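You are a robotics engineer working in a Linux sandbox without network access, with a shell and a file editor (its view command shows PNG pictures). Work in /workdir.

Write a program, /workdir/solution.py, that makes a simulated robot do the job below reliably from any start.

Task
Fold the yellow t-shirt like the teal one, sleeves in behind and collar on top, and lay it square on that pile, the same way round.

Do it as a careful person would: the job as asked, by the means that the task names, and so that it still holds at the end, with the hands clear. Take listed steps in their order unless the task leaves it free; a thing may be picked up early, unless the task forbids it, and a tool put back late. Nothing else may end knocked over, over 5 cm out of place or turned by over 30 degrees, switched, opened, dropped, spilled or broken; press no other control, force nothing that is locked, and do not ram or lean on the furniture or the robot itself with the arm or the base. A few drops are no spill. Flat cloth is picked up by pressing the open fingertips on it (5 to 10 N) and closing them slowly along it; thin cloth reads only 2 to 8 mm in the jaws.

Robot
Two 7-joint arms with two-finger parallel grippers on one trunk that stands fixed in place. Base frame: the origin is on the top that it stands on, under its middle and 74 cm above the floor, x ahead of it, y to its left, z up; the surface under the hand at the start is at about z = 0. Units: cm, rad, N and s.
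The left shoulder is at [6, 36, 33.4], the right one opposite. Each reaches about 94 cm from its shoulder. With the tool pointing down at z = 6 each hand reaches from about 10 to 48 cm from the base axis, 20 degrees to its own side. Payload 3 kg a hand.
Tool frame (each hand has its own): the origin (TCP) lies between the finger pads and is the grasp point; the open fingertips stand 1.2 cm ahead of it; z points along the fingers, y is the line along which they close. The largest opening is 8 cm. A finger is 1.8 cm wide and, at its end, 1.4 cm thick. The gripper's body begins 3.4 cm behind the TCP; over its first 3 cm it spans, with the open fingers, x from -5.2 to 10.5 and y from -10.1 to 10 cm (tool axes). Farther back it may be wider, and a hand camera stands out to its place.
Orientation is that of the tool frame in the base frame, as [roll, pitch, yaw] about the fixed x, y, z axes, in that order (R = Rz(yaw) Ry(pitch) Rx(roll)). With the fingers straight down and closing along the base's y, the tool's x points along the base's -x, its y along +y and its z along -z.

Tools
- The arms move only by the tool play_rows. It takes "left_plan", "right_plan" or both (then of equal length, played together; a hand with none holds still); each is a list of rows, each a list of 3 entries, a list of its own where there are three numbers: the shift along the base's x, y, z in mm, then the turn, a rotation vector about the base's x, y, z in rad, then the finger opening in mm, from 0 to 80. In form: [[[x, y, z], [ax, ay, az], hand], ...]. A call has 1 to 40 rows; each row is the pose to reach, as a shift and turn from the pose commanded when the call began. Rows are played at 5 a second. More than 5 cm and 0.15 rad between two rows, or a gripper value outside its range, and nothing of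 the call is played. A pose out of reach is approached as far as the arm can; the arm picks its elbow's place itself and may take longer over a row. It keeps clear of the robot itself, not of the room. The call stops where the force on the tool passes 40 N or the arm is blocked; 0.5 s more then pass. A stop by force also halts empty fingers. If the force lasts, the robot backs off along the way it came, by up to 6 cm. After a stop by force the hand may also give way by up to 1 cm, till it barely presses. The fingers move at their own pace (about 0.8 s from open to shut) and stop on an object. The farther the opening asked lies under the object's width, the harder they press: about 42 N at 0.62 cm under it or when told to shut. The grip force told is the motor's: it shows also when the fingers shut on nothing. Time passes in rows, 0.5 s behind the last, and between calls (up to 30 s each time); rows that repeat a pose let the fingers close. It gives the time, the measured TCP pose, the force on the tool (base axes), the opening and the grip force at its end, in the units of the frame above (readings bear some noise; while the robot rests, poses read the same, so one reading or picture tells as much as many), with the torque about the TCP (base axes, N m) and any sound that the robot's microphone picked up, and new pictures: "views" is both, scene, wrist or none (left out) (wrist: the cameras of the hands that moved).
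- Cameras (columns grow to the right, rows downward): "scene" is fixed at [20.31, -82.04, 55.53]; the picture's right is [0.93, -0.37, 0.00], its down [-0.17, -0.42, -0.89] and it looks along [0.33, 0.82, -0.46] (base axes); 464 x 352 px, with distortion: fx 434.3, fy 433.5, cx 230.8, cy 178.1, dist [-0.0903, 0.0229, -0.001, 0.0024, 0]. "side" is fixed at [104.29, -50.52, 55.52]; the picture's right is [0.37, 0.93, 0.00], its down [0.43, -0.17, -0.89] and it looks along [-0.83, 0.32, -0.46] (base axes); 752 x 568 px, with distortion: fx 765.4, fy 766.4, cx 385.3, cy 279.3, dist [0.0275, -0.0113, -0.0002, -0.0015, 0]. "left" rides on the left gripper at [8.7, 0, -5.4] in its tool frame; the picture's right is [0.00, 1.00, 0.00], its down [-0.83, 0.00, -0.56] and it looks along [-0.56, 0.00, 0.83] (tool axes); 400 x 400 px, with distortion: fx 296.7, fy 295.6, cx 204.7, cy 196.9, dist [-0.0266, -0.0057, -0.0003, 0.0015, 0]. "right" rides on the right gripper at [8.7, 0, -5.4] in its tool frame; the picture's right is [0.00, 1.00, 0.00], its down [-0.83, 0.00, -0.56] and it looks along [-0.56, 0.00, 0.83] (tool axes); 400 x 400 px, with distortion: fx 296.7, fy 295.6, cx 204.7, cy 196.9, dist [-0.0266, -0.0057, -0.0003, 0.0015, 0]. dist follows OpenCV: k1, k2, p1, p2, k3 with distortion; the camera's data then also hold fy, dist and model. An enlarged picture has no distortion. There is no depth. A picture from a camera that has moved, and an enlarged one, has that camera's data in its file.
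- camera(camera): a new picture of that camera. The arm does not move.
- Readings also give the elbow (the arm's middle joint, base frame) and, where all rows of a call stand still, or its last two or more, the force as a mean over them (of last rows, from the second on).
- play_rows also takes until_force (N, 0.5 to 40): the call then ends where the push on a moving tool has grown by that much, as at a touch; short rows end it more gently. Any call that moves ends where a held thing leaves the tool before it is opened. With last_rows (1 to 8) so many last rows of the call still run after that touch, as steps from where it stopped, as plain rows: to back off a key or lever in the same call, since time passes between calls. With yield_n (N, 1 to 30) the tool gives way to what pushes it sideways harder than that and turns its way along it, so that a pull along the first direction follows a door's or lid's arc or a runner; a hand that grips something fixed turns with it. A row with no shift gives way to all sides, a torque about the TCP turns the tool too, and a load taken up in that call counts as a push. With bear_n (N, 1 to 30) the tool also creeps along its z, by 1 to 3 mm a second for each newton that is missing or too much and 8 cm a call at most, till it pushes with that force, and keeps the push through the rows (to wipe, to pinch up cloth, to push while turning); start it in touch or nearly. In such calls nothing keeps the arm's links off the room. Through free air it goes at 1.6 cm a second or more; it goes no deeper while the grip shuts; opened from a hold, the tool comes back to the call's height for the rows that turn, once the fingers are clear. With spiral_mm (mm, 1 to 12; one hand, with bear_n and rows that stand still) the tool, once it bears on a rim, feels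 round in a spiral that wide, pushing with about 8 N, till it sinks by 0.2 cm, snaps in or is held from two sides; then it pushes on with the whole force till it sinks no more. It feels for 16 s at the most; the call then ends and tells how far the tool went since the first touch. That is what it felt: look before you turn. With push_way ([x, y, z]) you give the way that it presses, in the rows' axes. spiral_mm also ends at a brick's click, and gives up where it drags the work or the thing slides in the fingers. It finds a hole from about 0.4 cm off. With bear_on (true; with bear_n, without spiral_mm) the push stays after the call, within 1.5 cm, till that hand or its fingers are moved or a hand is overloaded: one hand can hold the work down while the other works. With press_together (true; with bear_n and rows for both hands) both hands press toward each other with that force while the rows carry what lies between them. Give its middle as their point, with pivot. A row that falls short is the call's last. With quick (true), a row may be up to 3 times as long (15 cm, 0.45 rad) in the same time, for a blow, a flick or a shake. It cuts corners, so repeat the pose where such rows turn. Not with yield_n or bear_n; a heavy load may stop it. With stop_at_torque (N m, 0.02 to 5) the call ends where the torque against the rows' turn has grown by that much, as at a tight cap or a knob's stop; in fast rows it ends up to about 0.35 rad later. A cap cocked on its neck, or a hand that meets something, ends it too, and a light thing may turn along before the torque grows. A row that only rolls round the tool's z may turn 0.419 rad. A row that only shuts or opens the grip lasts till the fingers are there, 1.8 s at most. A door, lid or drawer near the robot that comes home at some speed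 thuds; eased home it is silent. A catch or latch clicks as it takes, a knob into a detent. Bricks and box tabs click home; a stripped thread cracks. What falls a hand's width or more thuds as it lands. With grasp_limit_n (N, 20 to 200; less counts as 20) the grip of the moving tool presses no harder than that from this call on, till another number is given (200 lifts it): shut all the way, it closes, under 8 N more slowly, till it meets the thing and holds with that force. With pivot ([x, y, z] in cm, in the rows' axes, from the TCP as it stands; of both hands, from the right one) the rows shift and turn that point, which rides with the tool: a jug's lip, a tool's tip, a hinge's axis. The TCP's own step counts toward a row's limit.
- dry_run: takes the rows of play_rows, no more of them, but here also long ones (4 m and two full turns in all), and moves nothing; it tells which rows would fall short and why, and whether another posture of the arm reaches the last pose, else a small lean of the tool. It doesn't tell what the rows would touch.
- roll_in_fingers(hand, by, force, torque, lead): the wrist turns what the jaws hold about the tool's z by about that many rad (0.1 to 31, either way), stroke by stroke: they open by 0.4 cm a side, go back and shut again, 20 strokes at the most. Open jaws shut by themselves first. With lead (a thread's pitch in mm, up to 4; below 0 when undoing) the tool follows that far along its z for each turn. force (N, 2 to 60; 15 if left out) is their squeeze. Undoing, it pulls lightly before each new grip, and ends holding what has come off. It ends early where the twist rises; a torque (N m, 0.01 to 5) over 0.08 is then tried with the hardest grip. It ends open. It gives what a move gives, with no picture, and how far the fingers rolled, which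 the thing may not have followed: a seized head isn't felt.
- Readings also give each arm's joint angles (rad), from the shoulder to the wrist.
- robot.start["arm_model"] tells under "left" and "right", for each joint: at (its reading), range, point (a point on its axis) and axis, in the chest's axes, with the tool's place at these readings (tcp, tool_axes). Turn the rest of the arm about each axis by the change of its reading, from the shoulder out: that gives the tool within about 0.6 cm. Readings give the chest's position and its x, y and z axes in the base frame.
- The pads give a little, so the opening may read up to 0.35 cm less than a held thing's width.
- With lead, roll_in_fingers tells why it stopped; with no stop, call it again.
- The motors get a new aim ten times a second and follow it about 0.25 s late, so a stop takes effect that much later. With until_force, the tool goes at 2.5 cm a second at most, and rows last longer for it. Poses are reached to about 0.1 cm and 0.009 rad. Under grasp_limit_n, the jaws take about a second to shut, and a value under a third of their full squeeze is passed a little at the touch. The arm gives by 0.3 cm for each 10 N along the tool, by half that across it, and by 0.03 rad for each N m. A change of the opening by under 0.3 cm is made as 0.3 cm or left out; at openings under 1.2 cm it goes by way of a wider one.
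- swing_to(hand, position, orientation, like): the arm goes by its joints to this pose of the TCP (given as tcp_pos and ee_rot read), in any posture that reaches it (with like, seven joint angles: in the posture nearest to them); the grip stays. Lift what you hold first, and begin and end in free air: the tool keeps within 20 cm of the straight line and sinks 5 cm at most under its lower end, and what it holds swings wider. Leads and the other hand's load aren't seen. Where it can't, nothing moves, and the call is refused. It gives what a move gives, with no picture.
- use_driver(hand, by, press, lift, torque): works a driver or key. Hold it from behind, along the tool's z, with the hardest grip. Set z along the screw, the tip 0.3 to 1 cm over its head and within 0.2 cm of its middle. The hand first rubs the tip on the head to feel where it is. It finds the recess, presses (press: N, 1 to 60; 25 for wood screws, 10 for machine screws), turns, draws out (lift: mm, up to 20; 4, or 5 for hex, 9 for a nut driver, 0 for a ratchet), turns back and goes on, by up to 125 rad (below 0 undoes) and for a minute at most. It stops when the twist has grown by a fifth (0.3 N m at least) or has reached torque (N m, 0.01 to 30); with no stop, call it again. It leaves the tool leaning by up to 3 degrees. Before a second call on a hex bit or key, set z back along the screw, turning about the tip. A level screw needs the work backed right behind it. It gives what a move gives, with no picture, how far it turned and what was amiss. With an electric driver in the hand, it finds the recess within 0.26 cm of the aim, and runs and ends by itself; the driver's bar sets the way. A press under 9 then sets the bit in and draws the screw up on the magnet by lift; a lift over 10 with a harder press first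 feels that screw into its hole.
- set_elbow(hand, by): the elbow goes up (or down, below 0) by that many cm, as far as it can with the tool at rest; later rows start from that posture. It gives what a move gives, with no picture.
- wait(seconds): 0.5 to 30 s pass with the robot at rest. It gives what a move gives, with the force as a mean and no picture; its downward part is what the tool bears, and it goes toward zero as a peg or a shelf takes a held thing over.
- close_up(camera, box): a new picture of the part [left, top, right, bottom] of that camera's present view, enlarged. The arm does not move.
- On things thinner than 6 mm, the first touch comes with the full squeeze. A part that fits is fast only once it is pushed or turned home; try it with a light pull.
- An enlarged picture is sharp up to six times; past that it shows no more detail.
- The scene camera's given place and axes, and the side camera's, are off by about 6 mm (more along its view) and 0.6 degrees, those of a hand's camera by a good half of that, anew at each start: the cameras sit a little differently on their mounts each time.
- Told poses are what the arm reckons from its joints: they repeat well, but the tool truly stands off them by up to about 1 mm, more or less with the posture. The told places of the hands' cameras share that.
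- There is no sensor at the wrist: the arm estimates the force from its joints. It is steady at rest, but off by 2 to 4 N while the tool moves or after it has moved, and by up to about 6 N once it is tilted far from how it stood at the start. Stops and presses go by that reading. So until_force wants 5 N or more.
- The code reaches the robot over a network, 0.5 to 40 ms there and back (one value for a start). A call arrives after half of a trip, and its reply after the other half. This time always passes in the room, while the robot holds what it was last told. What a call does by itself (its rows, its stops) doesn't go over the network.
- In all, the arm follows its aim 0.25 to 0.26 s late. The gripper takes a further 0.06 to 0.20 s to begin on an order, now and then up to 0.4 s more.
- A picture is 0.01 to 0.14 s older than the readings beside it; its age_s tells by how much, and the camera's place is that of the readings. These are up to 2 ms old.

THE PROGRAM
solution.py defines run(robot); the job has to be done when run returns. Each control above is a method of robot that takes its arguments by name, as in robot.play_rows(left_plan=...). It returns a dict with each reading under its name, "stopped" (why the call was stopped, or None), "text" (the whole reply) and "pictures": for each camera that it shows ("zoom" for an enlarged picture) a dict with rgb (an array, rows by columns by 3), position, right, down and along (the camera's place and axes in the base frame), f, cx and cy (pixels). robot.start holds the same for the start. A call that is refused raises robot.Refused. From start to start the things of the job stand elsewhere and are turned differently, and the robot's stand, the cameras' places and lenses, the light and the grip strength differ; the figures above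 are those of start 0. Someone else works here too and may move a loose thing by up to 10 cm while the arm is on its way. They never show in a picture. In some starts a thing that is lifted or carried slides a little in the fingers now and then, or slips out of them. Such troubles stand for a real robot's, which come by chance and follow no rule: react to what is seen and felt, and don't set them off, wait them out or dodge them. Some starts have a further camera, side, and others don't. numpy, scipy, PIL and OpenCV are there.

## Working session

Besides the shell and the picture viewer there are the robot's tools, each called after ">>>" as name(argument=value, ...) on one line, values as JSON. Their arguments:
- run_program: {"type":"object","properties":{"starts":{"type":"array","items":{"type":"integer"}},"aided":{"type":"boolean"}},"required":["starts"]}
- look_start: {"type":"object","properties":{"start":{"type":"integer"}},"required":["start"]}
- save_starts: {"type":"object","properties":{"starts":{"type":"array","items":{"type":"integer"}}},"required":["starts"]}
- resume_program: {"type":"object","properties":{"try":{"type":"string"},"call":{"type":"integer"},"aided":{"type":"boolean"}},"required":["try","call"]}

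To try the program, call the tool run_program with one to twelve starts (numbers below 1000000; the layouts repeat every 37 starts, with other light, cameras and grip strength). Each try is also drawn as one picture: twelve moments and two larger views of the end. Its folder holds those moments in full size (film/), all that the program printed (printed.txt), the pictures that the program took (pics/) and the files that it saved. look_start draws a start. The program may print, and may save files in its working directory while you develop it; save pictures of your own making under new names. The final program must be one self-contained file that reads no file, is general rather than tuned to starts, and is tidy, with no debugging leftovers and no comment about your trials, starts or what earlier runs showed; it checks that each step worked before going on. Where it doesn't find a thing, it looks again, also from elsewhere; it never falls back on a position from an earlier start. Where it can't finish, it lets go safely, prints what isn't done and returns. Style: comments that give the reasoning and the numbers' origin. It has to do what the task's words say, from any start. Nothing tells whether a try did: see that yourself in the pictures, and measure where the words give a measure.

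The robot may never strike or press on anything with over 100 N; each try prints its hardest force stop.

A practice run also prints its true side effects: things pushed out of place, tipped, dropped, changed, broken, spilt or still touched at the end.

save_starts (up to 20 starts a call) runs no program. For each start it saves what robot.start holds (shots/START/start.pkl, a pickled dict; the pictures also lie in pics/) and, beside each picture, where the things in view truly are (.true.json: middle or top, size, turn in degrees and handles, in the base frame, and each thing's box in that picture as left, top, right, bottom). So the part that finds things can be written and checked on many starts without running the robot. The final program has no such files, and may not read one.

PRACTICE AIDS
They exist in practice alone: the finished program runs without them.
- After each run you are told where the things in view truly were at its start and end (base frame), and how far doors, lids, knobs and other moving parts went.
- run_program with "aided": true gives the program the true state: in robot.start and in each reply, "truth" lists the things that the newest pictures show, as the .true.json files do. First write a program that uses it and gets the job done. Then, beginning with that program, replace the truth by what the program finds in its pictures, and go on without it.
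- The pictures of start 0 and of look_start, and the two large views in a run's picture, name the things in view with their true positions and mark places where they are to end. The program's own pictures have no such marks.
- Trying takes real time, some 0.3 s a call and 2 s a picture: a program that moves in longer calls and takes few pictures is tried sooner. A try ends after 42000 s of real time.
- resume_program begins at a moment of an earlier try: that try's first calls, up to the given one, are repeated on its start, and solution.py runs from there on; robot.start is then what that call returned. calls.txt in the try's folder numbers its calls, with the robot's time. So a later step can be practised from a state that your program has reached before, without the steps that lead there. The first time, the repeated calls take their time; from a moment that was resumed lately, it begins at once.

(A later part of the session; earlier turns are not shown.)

```bash
cd /workdir && cat tmp/endview.py | head -30; grep -v -E '^     \||PICS|   dry|   clash|still|flat\?|^sites|swing|no place to take|TEALW' runs/024_start45/log.txt | sed -E 's/ e[0-9]+ q\[[^]]*\]//g; s/real=[0-9]+ //' | sed -n '/^SIDE/,$p' | cut -c1-230; python tmp/endview.py 'LOOK (side|strip|packet|landed|home)' 3 runs/024_start45
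```

```text
import sys,glob,re,numpy as np,cv2
sys.path.insert(0,'/workdir/tmp'); sys.path.insert(0,'/workdir/dev')
from watch import *
pat=sys.argv[1]; ims=[]
for d in sys.argv[3:]:
    for tag,num,tr in entries(d,pat):
        for a in load(d,num)[:1]:
            z=5.5 if 'landed' in tag else 2
            g=Grid((35,-5),70,0.5); m=largest(g.sample(a,is_yellow(a['rgb']),z)>0.5); p=g.xy[m]; c=(p.max(0)+p.min(0))/2
            im=view(a,c,float(os.environ.get('HALF',19)),int(os.environ.get('PX',380)),z); cv2.putText(im,d.split('_start')[1]+' '+num+' '+tag.split()[-1],(4,14),0,0.5,(255,255,255)); ims.append(im)
cols=int(sys.argv[2]); ims+=[np.zeros_like(ims[0])]*(-len(ims)%cols)
cv2.imwrite('/workdir/tmp/a.png',np.vstack([np.hstack(ims[i:i+cols]) for i in range(0,len(ims),cols)])[:,:,::-1])
SIDE berth [48.0, 26.0] 320 -1 drag 14 last True
m44 t=189.8 rows=19 l:[6.9, 11.0, 39.6, -0.7, 0.0, -0.3] F[0.7, -0.6, 0.1] w0.37 r:[36.7, -14.4, 39.6, 3.4, 0.0, -0.0] F[-2.2, 2.4, -1.1] w0.26  
HANG TRUTH [[5.8, 10.7, 13.6], [4.8, 9.9, 34.3], [28.8, -13.2, 27.3], [32.9, -8.0, 5.2]] neck [38.7, -15.3, 29.5] open 0.16 top 39.5 corners [[39.9, -13.3, 34.9], [5.6, 11.8, 38.7], [4.8, 9.9, 34.3], [39.5, -16.3, 24.2]]
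HANG TEAL [26.8, -12.1, 3.1] 54.0
m45 t=193.6 rows=16 l:[38.5, 48.2, 2.8, -0.7, 0.0, -0.0] F[0.0, 0.4, -1.4] w0.36 r:[67.7, 22.7, 2.7, 3.5, 0.4, 0.4] F[-0.2, 0.1, -0.4] w0.26  
m46 t=195.9 rows=4 l:[38.5, 48.2, 14.8, -0.7, 0.0, -0.0] F[-0.9, 0.6, -0.2] w7.96 r:[63.2, 18.5, 13.0, 3.4, 0.4, 0.4] F[-1.3, -0.8, 0.2] w7.97  
LOOK side TRUTH [[22.7, 31.1, 0.3], [34.7, 45.6, 1.8], [55.6, 18.2, 0.8], [44.0, 3.1, 1.2]] neck [65.6, 16.8, 0.2] open 0.75 top 2.7 corners [[70.1, 23.4, 0.9], [38.5, 50.3, 1.2], [22.5, 30.7, 1.3], [44.0, 3.1, 1.2]]
   pile inf None
area 1135 print 0.0
half-laid flaw 0.34 worst 1.03 near [9.0, 9.0, 8.9, 8.9, 8.9, 8.7, 8.5, 8.4, 8.2, 8.2, 8.1, 8.1] bottom [-43.3, -43.3, -43.2, -43.4, -43.4, -43.5, -43.5] far [16.3, 16.3, 16.4, 16.4, 16.4, 16.6, 16.7]
m51 t=208.2 rows=3 l:[27.6, 26.1, 9.1, -1.0, -0.3, 0.4] F[0.4, 0.6, -0.2] w2.83 r:[43.5, 3.7, 10.5, 2.2, 0.0, -0.0] F[-0.8, 0.6, 0.1] w2.78  
m52 t=209.5 rows=4 l:[24.8, 29.9, 2.0, -1.0, -0.3, 0.4] F[-0.3, 1.5, 0.5] w2.83 r:[43.5, 3.7, 1.6, 2.2, -0.0, 0.0] F[-0.3, -0.3, 0.2] w2.78  
m53 t=215.7 rows=4 l:[24.9, 29.9, 1.8, -1.0, -0.3, 0.5] F[0.7, 1.3, 5.8] w0.26 r:[43.5, 3.8, 1.5, 2.2, 0.0, 0.0] F[-1.9, 0.6, 7.6] w0.23 {'bear_n': 7, 'push_way': [0, 0, -1]} 
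m54 t=219.3 rows=15 l:[31.4, 39.0, 2.9, -0.4, -0.3, -0.0] F[-0.8, 0.5, 0.3] w0.25 r:[60.5, 25.3, 3.2, 2.7, 0.2, 0.2] F[0.3, -0.5, 0.0] w0.22  
m55 t=221.3 rows=4 l:[34.9, 39.3, 14.3, -0.4, -0.3, -0.0] F[-1.6, -0.3, -0.7] w8.0 r:[58.2, 22.6, 14.6, 2.7, 0.2, 0.2] F[-0.1, -0.1, 0.4] w8.0  
LOOK strip TRUTH [[30.0, 39.8, 1.2], [34.1, 44.9, 1.8], [54.7, 17.7, 0.7], [61.3, 23.7, 2.0]] neck [64.7, 16.1, 0.2] open 0.51 top 3.9 corners [[69.2, 22.7, 1.0], [37.9, 49.8, 1.2], [26.4, 35.7, 0.2], [60.6, 10.8, 0.8]]
   pile inf None
area 738 print 0.0
strip collar 0.18 [-0.31, 0.36] 0.02 edges [[8.9, 9.1, 9.0, 9.1, 9.0, 8.8, 8.9, 8.8, 8.8, 8.6, 8.7, 8.6], [9.2, 9.1, 9.1, 9.1, 9.1, 9.0, 8.9, 8.7, 8.6, 8.5, 8.4, 8.3]] bottom [-42.84, -42.86]
m60 t=233.4 rows=3 l:[40.2, 50.3, 10.2, -2.3, -0.2, -0.2] F[-0.9, 0.0, 0.9] w3.61 r:[27.8, 34.3, 10.4, 0.9, 0.0, 0.1] F[-0.5, 0.3, -0.5] w3.6  
m61 t=234.7 rows=4 l:[38.7, 48.5, 1.9, -2.3, -0.2, -0.2] F[-0.1, 0.8, 0.2] w3.61 r:[28.0, 35.4, 1.9, 0.9, 0.0, 0.1] F[0.1, 0.4, -0.6] w3.61  
m62 t=240.9 rows=4 l:[38.8, 48.5, 1.6, -2.3, -0.2, -0.2] F[-1.2, -0.8, 6.7] w0.4 r:[28.1, 35.5, 1.6, 0.9, 0.0, 0.1] F[0.3, -1.8, 6.7] w0.29 {'bear_n': 7, 'push_way': [0, 0, -1]} 
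REPINCH ['right'] [0.29]
m63 t=242.6 rows=1 r:[28.0, 35.6, 1.7, 0.9, 0.0, 0.1] F[-0.6, 0.7, 1.9] w3.56  
m64 t=243.7 rows=3 r:[28.0, 35.3, 1.6, 0.9, 0.0, 0.1] F[-1.4, -0.8, 8.1] w3.58  
m65 t=245.4 rows=4 r:[28.1, 35.4, 1.6, 0.9, 0.0, 0.1] F[0.3, -0.9, 8.4] w0.28 {'bear_n': 9, 'push_way': [0, 0, -1]} 
REPINCH ['right'] [0.28]
m66 t=247.1 rows=1 r:[28.0, 35.5, 1.6, 0.9, 0.0, 0.1] F[-2.0, 0.8, 1.2] w3.54  
m67 t=248.2 rows=3 r:[28.0, 35.2, 1.6, 0.9, 0.0, 0.1] F[-0.4, -1.0, 6.0] w3.56  
m68 t=254.4 rows=4 r:[28.2, 35.5, 1.5, 0.9, 0.0, 0.1] F[-0.6, -1.2, 10.3] w0.53 {'bear_n': 11, 'push_way': [0, 0, -1]} 
m69 t=258.1 rows=16 l:[64.3, 27.4, 4.0, -2.3, -0.0, 0.0] F[-1.0, 0.7, 0.2] w0.39 r:[53.0, 13.7, 3.5, 0.9, 0.2, 0.2] F[-0.5, 0.7, 1.8] w0.28 ERR0.7  
m70 t=260.3 rows=4 l:[64.3, 27.4, 15.9, -2.3, -0.0, 0.0] F[-0.4, -0.3, -0.9] w7.99 r:[51.2, 11.4, 15.1, 0.9, 0.1, 0.2] F[0.7, 1.5, -1.2] w7.95  
LOOK packet TRUTH [[59.9, 15.1, 0.8], [64.6, 21.1, 0.6], [52.9, 19.0, 0.7], [60.0, 24.8, 1.1]] neck [62.8, 17.1, 0.2] open 0.26 top 3.9 corners [[67.5, 25.0, 2.4], [52.5, 37.1, 1.5], [42.0, 23.4, 0.9], [58.7, 11.8, 0.5]]
   pile inf None
area 374 print 0.0
packet size [18.87, 20.96] right [9.3, 9.2, 9.2, 9.3, 9.3, 9.3, 9.4] left [-9.2, -9.1, -9.3, -9.4, -9.4, -9.3, -9.3] fold [-10.2, -10.4, -10.5, -10.5, -10.4, -10.3, -10.3] top [9.5, 10.5, 9.6, 9.4, 9.7, 10.4, 9.6]
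PUSH left [18.52, 0.33] lean 0.0 yaw 1.57 at [-10.15, 0.0]
m75 t=273.3 rows=10 l:[20.9, -20.9, 2.3, -2.2, 0.0, -0.0] F[-0.3, 1.0, 0.1] w7.99  
m76 t=276.0 rows=11 l:[31.1, -5.3, 2.3, -2.2, -0.0, -0.0] F[-0.9, -0.1, 1.3] w7.99  
m77 t=277.3 rows=4 l:[30.4, -6.4, 14.2, -2.2, -0.0, -0.0] F[-0.8, 0.5, -1.2] w7.99  
   pile 0.13 ([-0.3, -0.8], np.float64(-2.3))
PUSHED TRUTH [[59.9, 15.1, 0.8], [64.6, 21.1, 0.6], [52.9, 19.0, 0.7], [60.0, 24.8, 1.1]] neck [62.8, 17.1, 0.2] open 0.26 top 3.9 corners [[67.5, 25.0, 2.4], [52.5, 37.1, 1.5], [42.0, 23.4, 0.9], [58.7, 11.8, 0.5]]
PUSHED TEAL [37.6, 2.4, 3.1] 49.0
LOOK packet TRUTH [[59.9, 15.1, 0.8], [64.6, 21.1, 0.6], [52.9, 19.0, 0.7], [60.0, 24.8, 1.1]] neck [62.8, 17.1, 0.2] open 0.26 top 3.9 corners [[67.5, 25.0, 2.4], [52.5, 37.1, 1.5], [42.0, 23.4, 0.9], [58.7, 11.8, 0.5]]
   pile 0.11 ([0.3, -0.2], np.float64(-0.4))
area 376 print 0.0
packet size [18.9, 20.99] right [9.3, 9.1, 9.3, 9.4, 9.4, 9.4, 9.4] left [-9.2, -9.2, -9.5, -9.5, -9.4, -9.4, -9.4] fold [-10.2, -10.4, -10.5, -10.5, -10.5, -10.2, -10.2] top [9.4, 10.5, 9.8, 9.4, 9.9, 10.6, 9.9]
m83 t=293.3 rows=2 l:[55.6, 37.6, 10.3, -2.3, -0.2, -0.2] F[-1.0, -0.2, 0.7] w3.76 r:[43.3, 23.2, 10.5, 0.9, -0.0, -0.0] F[0.2, -0.8, -1.1] w3.83  
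m84 t=294.7 rows=4 l:[54.1, 35.9, 2.2, -2.3, -0.2, -0.2] F[-0.4, -0.6, 1.4] w3.76 r:[43.3, 23.1, 2.3, 0.9, 0.0, 0.0] F[-0.3, 1.0, 0.3] w3.83  
m85 t=297.6 rows=4 l:[54.2, 35.9, 1.7, -2.3, -0.2, -0.2] F[-1.3, 1.5, 6.3] w0.49 r:[43.3, 23.3, 2.0, 0.9, 0.0, 0.0] F[-0.2, 1.4, 6.9] w0.67 {'bear_n': 7, 'push_way': [0, 0, -1]} 
TRANSFER flips True
m86 t=301.8 rows=15 l:[32.6, 17.9, 28.4, -2.3, -0.0, 0.0] F[-1.3, -1.5, -1.8] w0.48 r:[21.5, 4.8, 28.2, 0.9, -0.0, -0.0] F[1.8, 1.3, -1.1] w0.65  
HANG TRUTH [[25.0, 5.4, 9.8], [32.7, 13.4, 9.6], [23.3, 7.9, 15.0], [31.0, 13.0, 13.7]] neck [26.9, 11.0, 6.3] open 0.09 top 28.9 corners [[37.1, 13.8, 12.7], [33.0, 18.5, 27.4], [20.9, 5.4, 25.6], [24.2, 1.2, 12.5]]
HANG TEAL [37.6, 2.4, 3.1] 49.0
m87 t=305.1 rows=14 l:[50.4, 2.5, 6.9, -2.3, -0.0, 0.0] F[-3.4, 0.4, 0.8] w0.49 r:[39.3, -10.3, 7.0, 0.9, -0.0, -0.0] F[-0.3, 3.0, 1.3] w0.67  
m88 t=307.3 rows=4 l:[50.5, 2.6, 18.9, -2.3, 0.0, 0.0] F[0.2, -0.3, -1.1] w7.97 r:[39.4, -10.3, 18.9, 0.9, -0.0, 0.0] F[-1.6, 0.1, -1.5] w8.0  
LOOK landed TRUTH [[29.6, 1.1, 4.6], [39.6, 8.0, 5.8], [33.1, 0.3, 7.3], [37.9, 6.2, 5.5]] neck [30.4, 8.3, 4.3] open 0.27 top 8.1 corners [[51.7, 1.5, 6.5], [37.7, 14.4, 5.5], [25.4, 2.7, 4.6], [39.6, -11.5, 5.1]]
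area 397 print 43.38
packet size [19.72, 22.41] right [9.4, 9.0, 8.9, 9.0, 9.9, 9.8, 9.4] left [-8.1, -9.4, -9.5, -9.6, -9.6, -9.9, -8.9] fold [-10.6, -10.9, -11.0, -11.2, -11.1, -11.0, -10.8] top [9.9, 11.2, 10.4, 10.1, 10.3, 10.9, 10.3]
LANDED pile shift [-0.77, -0.58] offset [0.1, -0.61] turn -1.66 off 0.74 jut 0.48
PUSH left [15.7, 2.26] lean 0.45 yaw 1.57 at [-10.69, -0.03]
m93 t=318.8 rows=9 l:[31.0, -7.0, 1.8, -2.2, 0.3, 0.4] F[0.8, -1.2, -0.8] w7.97  
m94 t=321.1 rows=9 l:[40.1, 6.0, 1.7, -2.2, 0.3, 0.4] F[0.6, -0.2, 0.2] w7.97  
m95 t=322.4 rows=4 l:[36.0, 0.9, 12.6, -2.2, 0.3, 0.4] F[1.2, 0.7, -0.4] w7.97  
LOOK home TRUTH [[38.7, 13.0, 4.6], [48.6, 19.9, 5.8], [42.2, 12.2, 7.3], [47.0, 18.1, 5.4]] neck [39.5, 20.2, 4.3] open 0.27 top 8.1 corners [[60.8, 13.5, 6.5], [46.7, 26.3, 5.5], [34.5, 14.6, 4.6], [48.8, 0.4, 5.1]]
LOOK home TEAL [46.7, 14.3, 3.1] 49.0
area 413 print 31.5
packet size [20.2, 23.54] right [9.4, 9.0, 8.9, 9.4, 9.7, 10.0, 9.9] left [-8.9, -9.0, -9.0, -9.7, -10.1, -10.3, -8.1] fold [-11.3, -11.4, -11.5, -11.6, -11.7, -11.7, -11.8] top [8.9, 11.7, 11.1, 10.3, 10.2, 10.7, 10.3]
LANDED pile shift [-0.22, -0.76] offset [-0.95, -1.06] turn -1.05 off 1.64 jut 1.39
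END done
```

View /workdir/tmp/a.png

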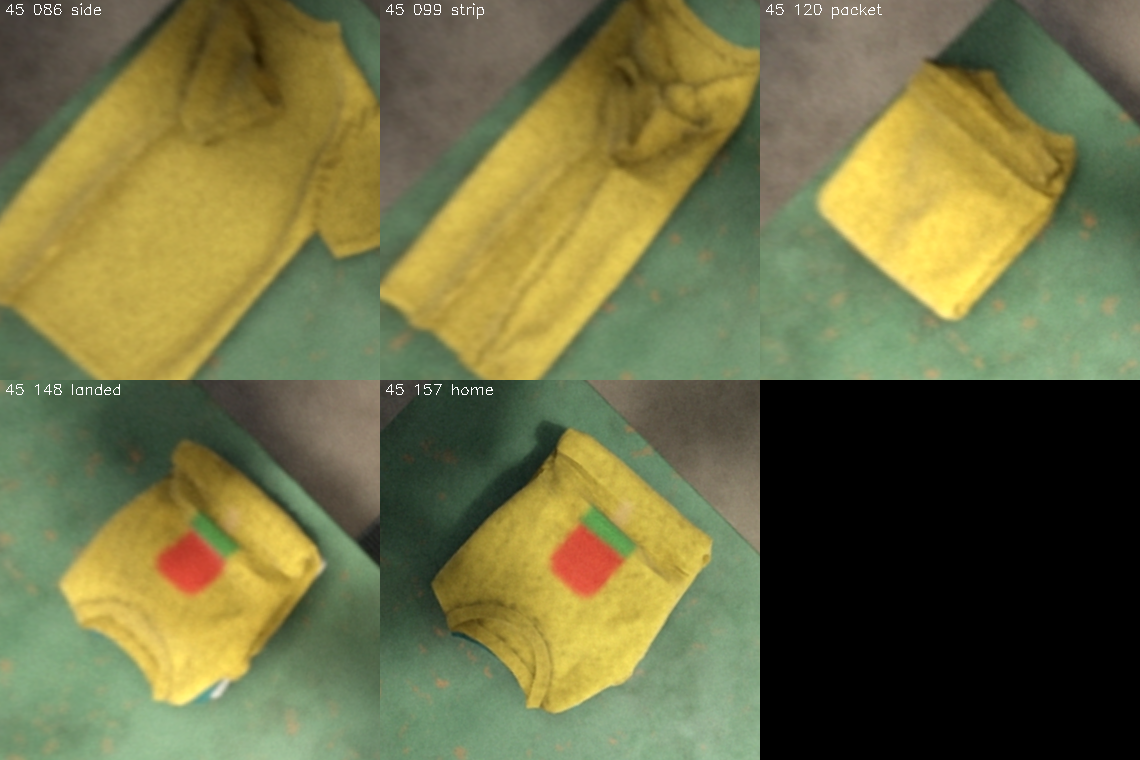

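```bash
cd /workdir; wc -l dev/*.py; cat build.sh
```

```text
   118 dev/a_core.py
    75 dev/air.py
   127 dev/b_arms.py
    46 dev/base0.py
   166 dev/c_plan.py
   236 dev/d_shirt.py
    26 dev/dry.py
   194 dev/e_see.py
   202 dev/f_moves.py
   366 dev/g_job.py
    27 dev/log.py
    66 dev/x10.py
    19 dev/x11.py
    32 dev/x12.py
    90 dev/x13.py
    62 dev/x2.py
    27 dev/x3.py
   209 dev/x4.py
   189 dev/x5.py
   334 dev/x6.py
    18 dev/x7.py
    40 dev/x7a.py
    43 dev/x8.py
    20 dev/x9.py
  2732 total
#!/bin/sh
cd /workdir; cat dev/a_core.py dev/log.py dev/b_arms.py dev/c_plan.py dev/d_shirt.py dev/e_see.py dev/f_moves.py dev/g_job.py > solution.py
for f in "$@"; do cat dev/$f.py >> solution.py; done
```

```bash
cd /workdir; cat dev/a_core.py dev/log.py dev/b_arms.py
```

```text
import collections
import itertools
import re

import cv2
import numpy as np
from scipy import ndimage, optimize
from scipy.spatial.transform import Rotation

HANDS = ('left', 'right')
OTHER = {'left': 'right', 'right': 'left'}
SIDE = {'left': 1, 'right': -1}
BASE = {'left': np.array([6.0, 36.0]), 'right': np.array([6.0, -36.0])}
CAMERA_AT = np.array([8.7, 0.0, -5.4])
CAMERA_SLANT = 0.594


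def unit(angle):
    return np.stack([np.cos(angle), np.sin(angle)], -1)


def bearing(v):
    return np.arctan2(v[..., 1], v[..., 0])


def wrap(angle):
    return (angle + np.pi) % (2 * np.pi) - np.pi


def length(v):
    return np.linalg.norm(v, axis=-1)


def direction(v):
    return v / (length(v)[..., None] + 1e-9)


def project(pic, points):
    d = points - np.asarray(pic['position'])
    depth = d @ np.asarray(pic['along'])
    ahead = depth > 1
    depth = np.where(ahead, depth, 1)
    x, y = d @ np.asarray(pic['right']) / depth, d @ np.asarray(pic['down']) / depth
    r2 = x * x + y * y
    k1, k2, p1, p2, k3 = pic.get('dist', np.zeros(5))
    radial = 1 + r2 * (k1 + r2 * (k2 + r2 * k3))
    u = pic['f'] * (x * radial + 2 * p1 * x * y + p2 * (r2 + 2 * x * x)) + pic['cx']
    v = pic.get('fy', pic['f']) * (y * radial + p1 * (r2 + 2 * y * y) + 2 * p2 * x * y) + pic['cy']
    good = ahead & (r2 < 1.5)
    return np.where(good, u, -99).astype(np.float32), np.where(good, v, -99).astype(np.float32)


def hsv(rgb):
    return cv2.split(cv2.cvtColor(cv2.GaussianBlur(rgb, (0, 0), 0.8).astype(np.float32) / 255, cv2.COLOR_RGB2HSV))


def is_yellow(rgb):
    h, s, v = hsv(rgb)
    return (h > 33) & (h < 66) & (s > 0.48) & (v > 0.08)


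def is_teal(rgb):
    h, s, v = hsv(rgb)
    return (h > 164) & (h < 200) & (s > 0.33) & (v > 0.12)


def is_table(rgb):
    h, s, v = hsv(rgb)
    return (h > 62) & (h < 152) & (s > 0.1) & (s < 0.5) & (v > 0.1)


class Grid:
    def __init__(self, centre, half, step):
        self.step = step
        self.origin = np.asarray(centre[:2], float) - half
        self.n = int(2 * half / step)
        self.xy = self.origin + step * np.moveaxis(np.indices((self.n, self.n)), 0, -1)

    def sample(self, pic, image, z, outside=0):
        u, v = project(pic, np.dstack([self.xy, np.full((self.n, self.n), z)]))
        return cv2.remap(image.astype(np.float32), u, v, cv2.INTER_LINEAR, borderValue=outside)

    def read(self, field, xy):
        index = np.moveaxis((xy - self.origin) / self.step, -1, 0)
        return ndimage.map_coordinates(field, index.reshape(2, -1), order=1, mode='nearest').reshape(xy.shape[:-1])


def largest(mask):
    labels, count = ndimage.label(mask)
    if not count:
        return mask
    return labels == 1 + np.argmax(np.bincount(labels.ravel())[1:])


def find_table(pics):
    grid = Grid((25, 0), 95, 1.0)
    score = np.zeros((grid.n, grid.n))
    for pic in pics:
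        rgb = pic['rgb']
        top = is_table(rgb) | is_yellow(rgb) | is_teal(rgb)
        h, s, v = hsv(rgb)
        vote = np.where(top, 1.0, np.where((s > 0.1) & (h < 45), -1.0, -0.3))
        score += grid.sample(pic, vote, 0.0)
    score = np.clip(score, -1, 1)
    seen = score != 0
    xy, score = grid.xy[seen], score[seen]
    best = (-np.inf,)
    for angle in np.radians(np.arange(0, 90)):
        ways = unit(angle + np.arange(4) * np.pi / 2)
        along = np.rint(xy @ ways.T).astype(int)
        edges = np.full(4, 30)
        for k in list(range(4)) * 3:
            inside = (np.delete(along, k, 1) <= np.delete(edges, k)).all(1)
            gain = np.cumsum(np.bincount(along[inside, k].clip(0), score[inside]))
            edges[k] = np.argmax(gain)
        if gain.max() > best[0]:
            best = (gain.max(), ways, edges.astype(float))
    return best[1], best[2]


import os, time, json
class Log:
    def __init__(s): s.f=open('log.txt','a'); s.t0=time.time(); s.n=0
    def __call__(s,*a): print(*[np.round(x,2).tolist() if isinstance(x,(np.ndarray,float,np.floating)) else x for x in a],file=s.f,flush=True)
    def call(s,arms,last,count,opt):
        l=arms.reading; s.n+=1
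        o=[f"m{s.n} t={l['time_s']:.1f} real={time.time()-s.t0:.0f} rows={count}"]
        for h,p in last.items():
            e=length(arms.now(h)[:3]-p[:3])
            o.append(f"{h[0]}:{np.round(arms.now(h)[:6],1).tolist()} F{l[h+'_force']} w{l[h+'_width']}"+(f' ERR{e:.1f}' if e>0.6 else '')+f" e{length(links(h,arms.now(h))[0][5]-l[h+'_elbow']):.0f} q{np.round(l.get(h+'_joint angles',[0]),1).tolist()}".replace(', ',','))
        s(*o,opt or '', l['stopped'] or '')
        for line in l['text'].split('\n'):
            if line and not any(line.startswith(k) for k in ('time_s','left_','right_','chest','left joints','right joints','stopped','stops so far')): s('     |',line[:300])
    def truth(s,rep,tag=''):
        s(tag,'PICS',sorted(f[:3] for f in os.listdir('pics'))[-1] if os.path.isdir('pics') else '')
        for t in rep.get('truth',[]):
            if 'yellow' in t['name']: s(tag,'TRUTH',t['own_corners'],'neck',t['neck'],'open',t['lies_open'],'top',t['top_z'],'corners',t['corners'])
            elif 'teal' in t['name'] or 'white' in t['name']: s(tag,'TEAL' if 'teal' in t['name'] else 'TEALW',t['centre'],t.get('yaw'))
    def shot(s,arms,tag,*cameras):
        for c in cameras:
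            try: rep=arms.robot.camera(camera=c)
            except arms.robot.Refused: pass
        s.truth(rep,tag)
LOG=Log()
START=int(os.getcwd().split('start')[-1].split('_')[0]) if 'start' in os.getcwd() else -1


def pose(xy, z, yaw, lean=(0, 0), grip=0):
    return np.array([xy[0], xy[1], z, yaw, lean[0], lean[1], grip], float)


def changed(p, z=None, grip=None):
    p = np.array(p, float)
    p[2] = p[2] if z is None else z
    p[6] = p[6] if grip is None else grip
    return p


def attitude(p):
    tip = np.stack([p[..., 5], -p[..., 4], 0 * p[..., 4]], -1)
    return Rotation.from_rotvec(tip) * Rotation.from_euler('z', p[..., 3]) * Rotation.from_euler('y', np.pi)


def shifted(p, by):
    return p + np.pad(by, (0, 7 - len(by)))


def backed(p, by, grip=None):
    return changed(shifted(p, attitude(p).apply([0, 0, -by])), grip=grip)


def middle_yaw(hand, xy):
    return bearing(xy[..., :2] - BASE[hand]) - SIDE[hand] * 0.785


def camera_pose(at, target, yaw=None):
    d = np.append(target, 0) - at
    yaw = bearing(d) if yaw is None else yaw
    p = pose(at, at[2], yaw, direction(d[:2]) * np.arctan2(length(d[:2]), -d[2]) - CAMERA_SLANT * unit(yaw), 80)
    return shifted(p, -attitude(p).apply(CAMERA_AT))


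class Arms:
    def __init__(self, robot):
        self.robot = robot
        self.reading = robot.start
        self.grip = {h: 10 * min(self.width(h), 8.0) for h in HANDS}

    def width(self, hand):
        return self.reading[hand + '_width']

    def now(self, hand):
        place = np.array(self.reading[hand + '_tcp_pos'])
        turn = Rotation.from_euler('xyz', self.reading[hand + '_ee_rot'])
        z = turn.apply([0, 0, 1])
        lean = direction(z[:2]) * np.arctan2(length(z[:2]), -z[2])
        x = (Rotation.from_rotvec([-lean[1], lean[0], 0]) * turn).apply([-1, 0, 0])
        middle = middle_yaw(hand, place)
        return pose(place, place[2], middle + wrap(bearing(x) - middle), lean, self.grip[hand])

    def steps(self, stops):
        at = {h: self.now(h) for h in HANDS if any(h in stop for stop in stops)}
        steps, ends = [], []
        for stop in stops:
            goal = {h: stop.get(h, at[h]) for h in at}
            count = max(max(5 * length(goal[h][:3] - at[h][:3]) / stop.get('speed', 23), length(goal[h][3:6] - at[h][3:6]) / 0.13) for h in at)
            for t in np.linspace(0, 1, 1 + max(1, int(np.ceil(count - 1e-6))))[1:]:
                steps.append({h: changed(at[h] + t * (goal[h] - at[h]), grip=goal[h][6]) for h in at})
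            at = goal
            ends.append(len(steps) - 1)
        return steps, ends

    def plans(self, steps):
        plans = {}
        for hand in steps[0]:
            start, path = self.now(hand), np.array([step[hand] for step in steps])
            turns = (attitude(path) * attitude(start).inv()).as_rotvec()
            for before, turn in zip(turns, turns[1:]):
                other_way = turn - 2 * np.pi * direction(turn)
                if length(other_way - before) < length(turn - before):
                    turn[:] = other_way
            plans[hand + '_plan'] = [[(10 * (p - start)[:3]).tolist(), turn.tolist(), float(p[6])] for p, turn in zip(path, turns)]
        return plans

    def move(self, *stops, views='none', **options):
        steps, misses = self.steps(stops)[0], 0
        while steps:
            turned = [max(length(step[h][3:6] - steps[0][h][3:6]) for h in step) for step in steps[:40]]
            count = int(np.argmax(np.append(turned, 9) > 2.5))
            self.reading = self.robot.play_rows(**self.plans(steps[:count]), views=views if count == len(steps) else 'none', **options)
            short = re.search(r'as far as the arm can: row (\d+)', self.reading['text'])
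            done = int(short[1]) if short else count
            last, steps = steps[done - 1], steps[done:]
            self.grip.update({h: p[6] for h, p in last.items()})
            LOG.call(self, last, done, options)
            misses += bool(short)
            if self.reading['stopped'] or misses > 3 or short and max(length(self.now(h)[:3] - p[:3]) for h, p in last.items()) > 3:
                return False
            if short and steps:
                steps = self.steps(steps)[0]
        return True

    def first_miss(self, stops):
        steps, ends = self.steps(stops)
        keep = np.union1d(ends, np.linspace(0, len(steps) - 1, 40 - len(stops)).round().astype(int))
        try:
            text = self.robot.dry_run(**self.plans([steps[i] for i in keep]))['text']
        except self.robot.Refused as why:
            LOG('   refused', why)
            return list(steps[0]), len(stops) - 1
        misses = sorted((int(row), hand) for hand, row in re.findall(r'(left|right) hand would fall short: row (\d+)', text))
        if not misses:
            return None
        row, hand = misses[0]
        LOG('   dry', hand, 'stop', int(np.searchsorted(ends, keep[row - 1])), 'of', len(stops), steps[keep[row - 1]][hand][:6].round(1), re.findall(r'\(row \d+: ([^;]*; [^;]*)', text)[:1])
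        return [hand], int(np.searchsorted(ends, keep[row - 1]))

    def swing(self, hand, p):
        if length(p[:3] - self.now(hand)[:3]) < 0.5 and length(p[3:6] - self.now(hand)[3:6]) < 0.03:
            return True
        try:
            self.reading = self.robot.swing_to(hand=hand, position=p[:3].tolist(), orientation=attitude(p).as_euler('xyz').tolist(), like=posture(hand, p))
        except self.robot.Refused as why:
            LOG('   swing refused', hand, p[:6].round(1), why)
            return False
        LOG.call(self, {hand: p}, 'swing', '')
        return not self.reading['stopped']

    def picture(self, camera):
        reply = self.robot.camera(camera=camera)
        LOG.last = reply
        return reply['pictures'][camera]
```

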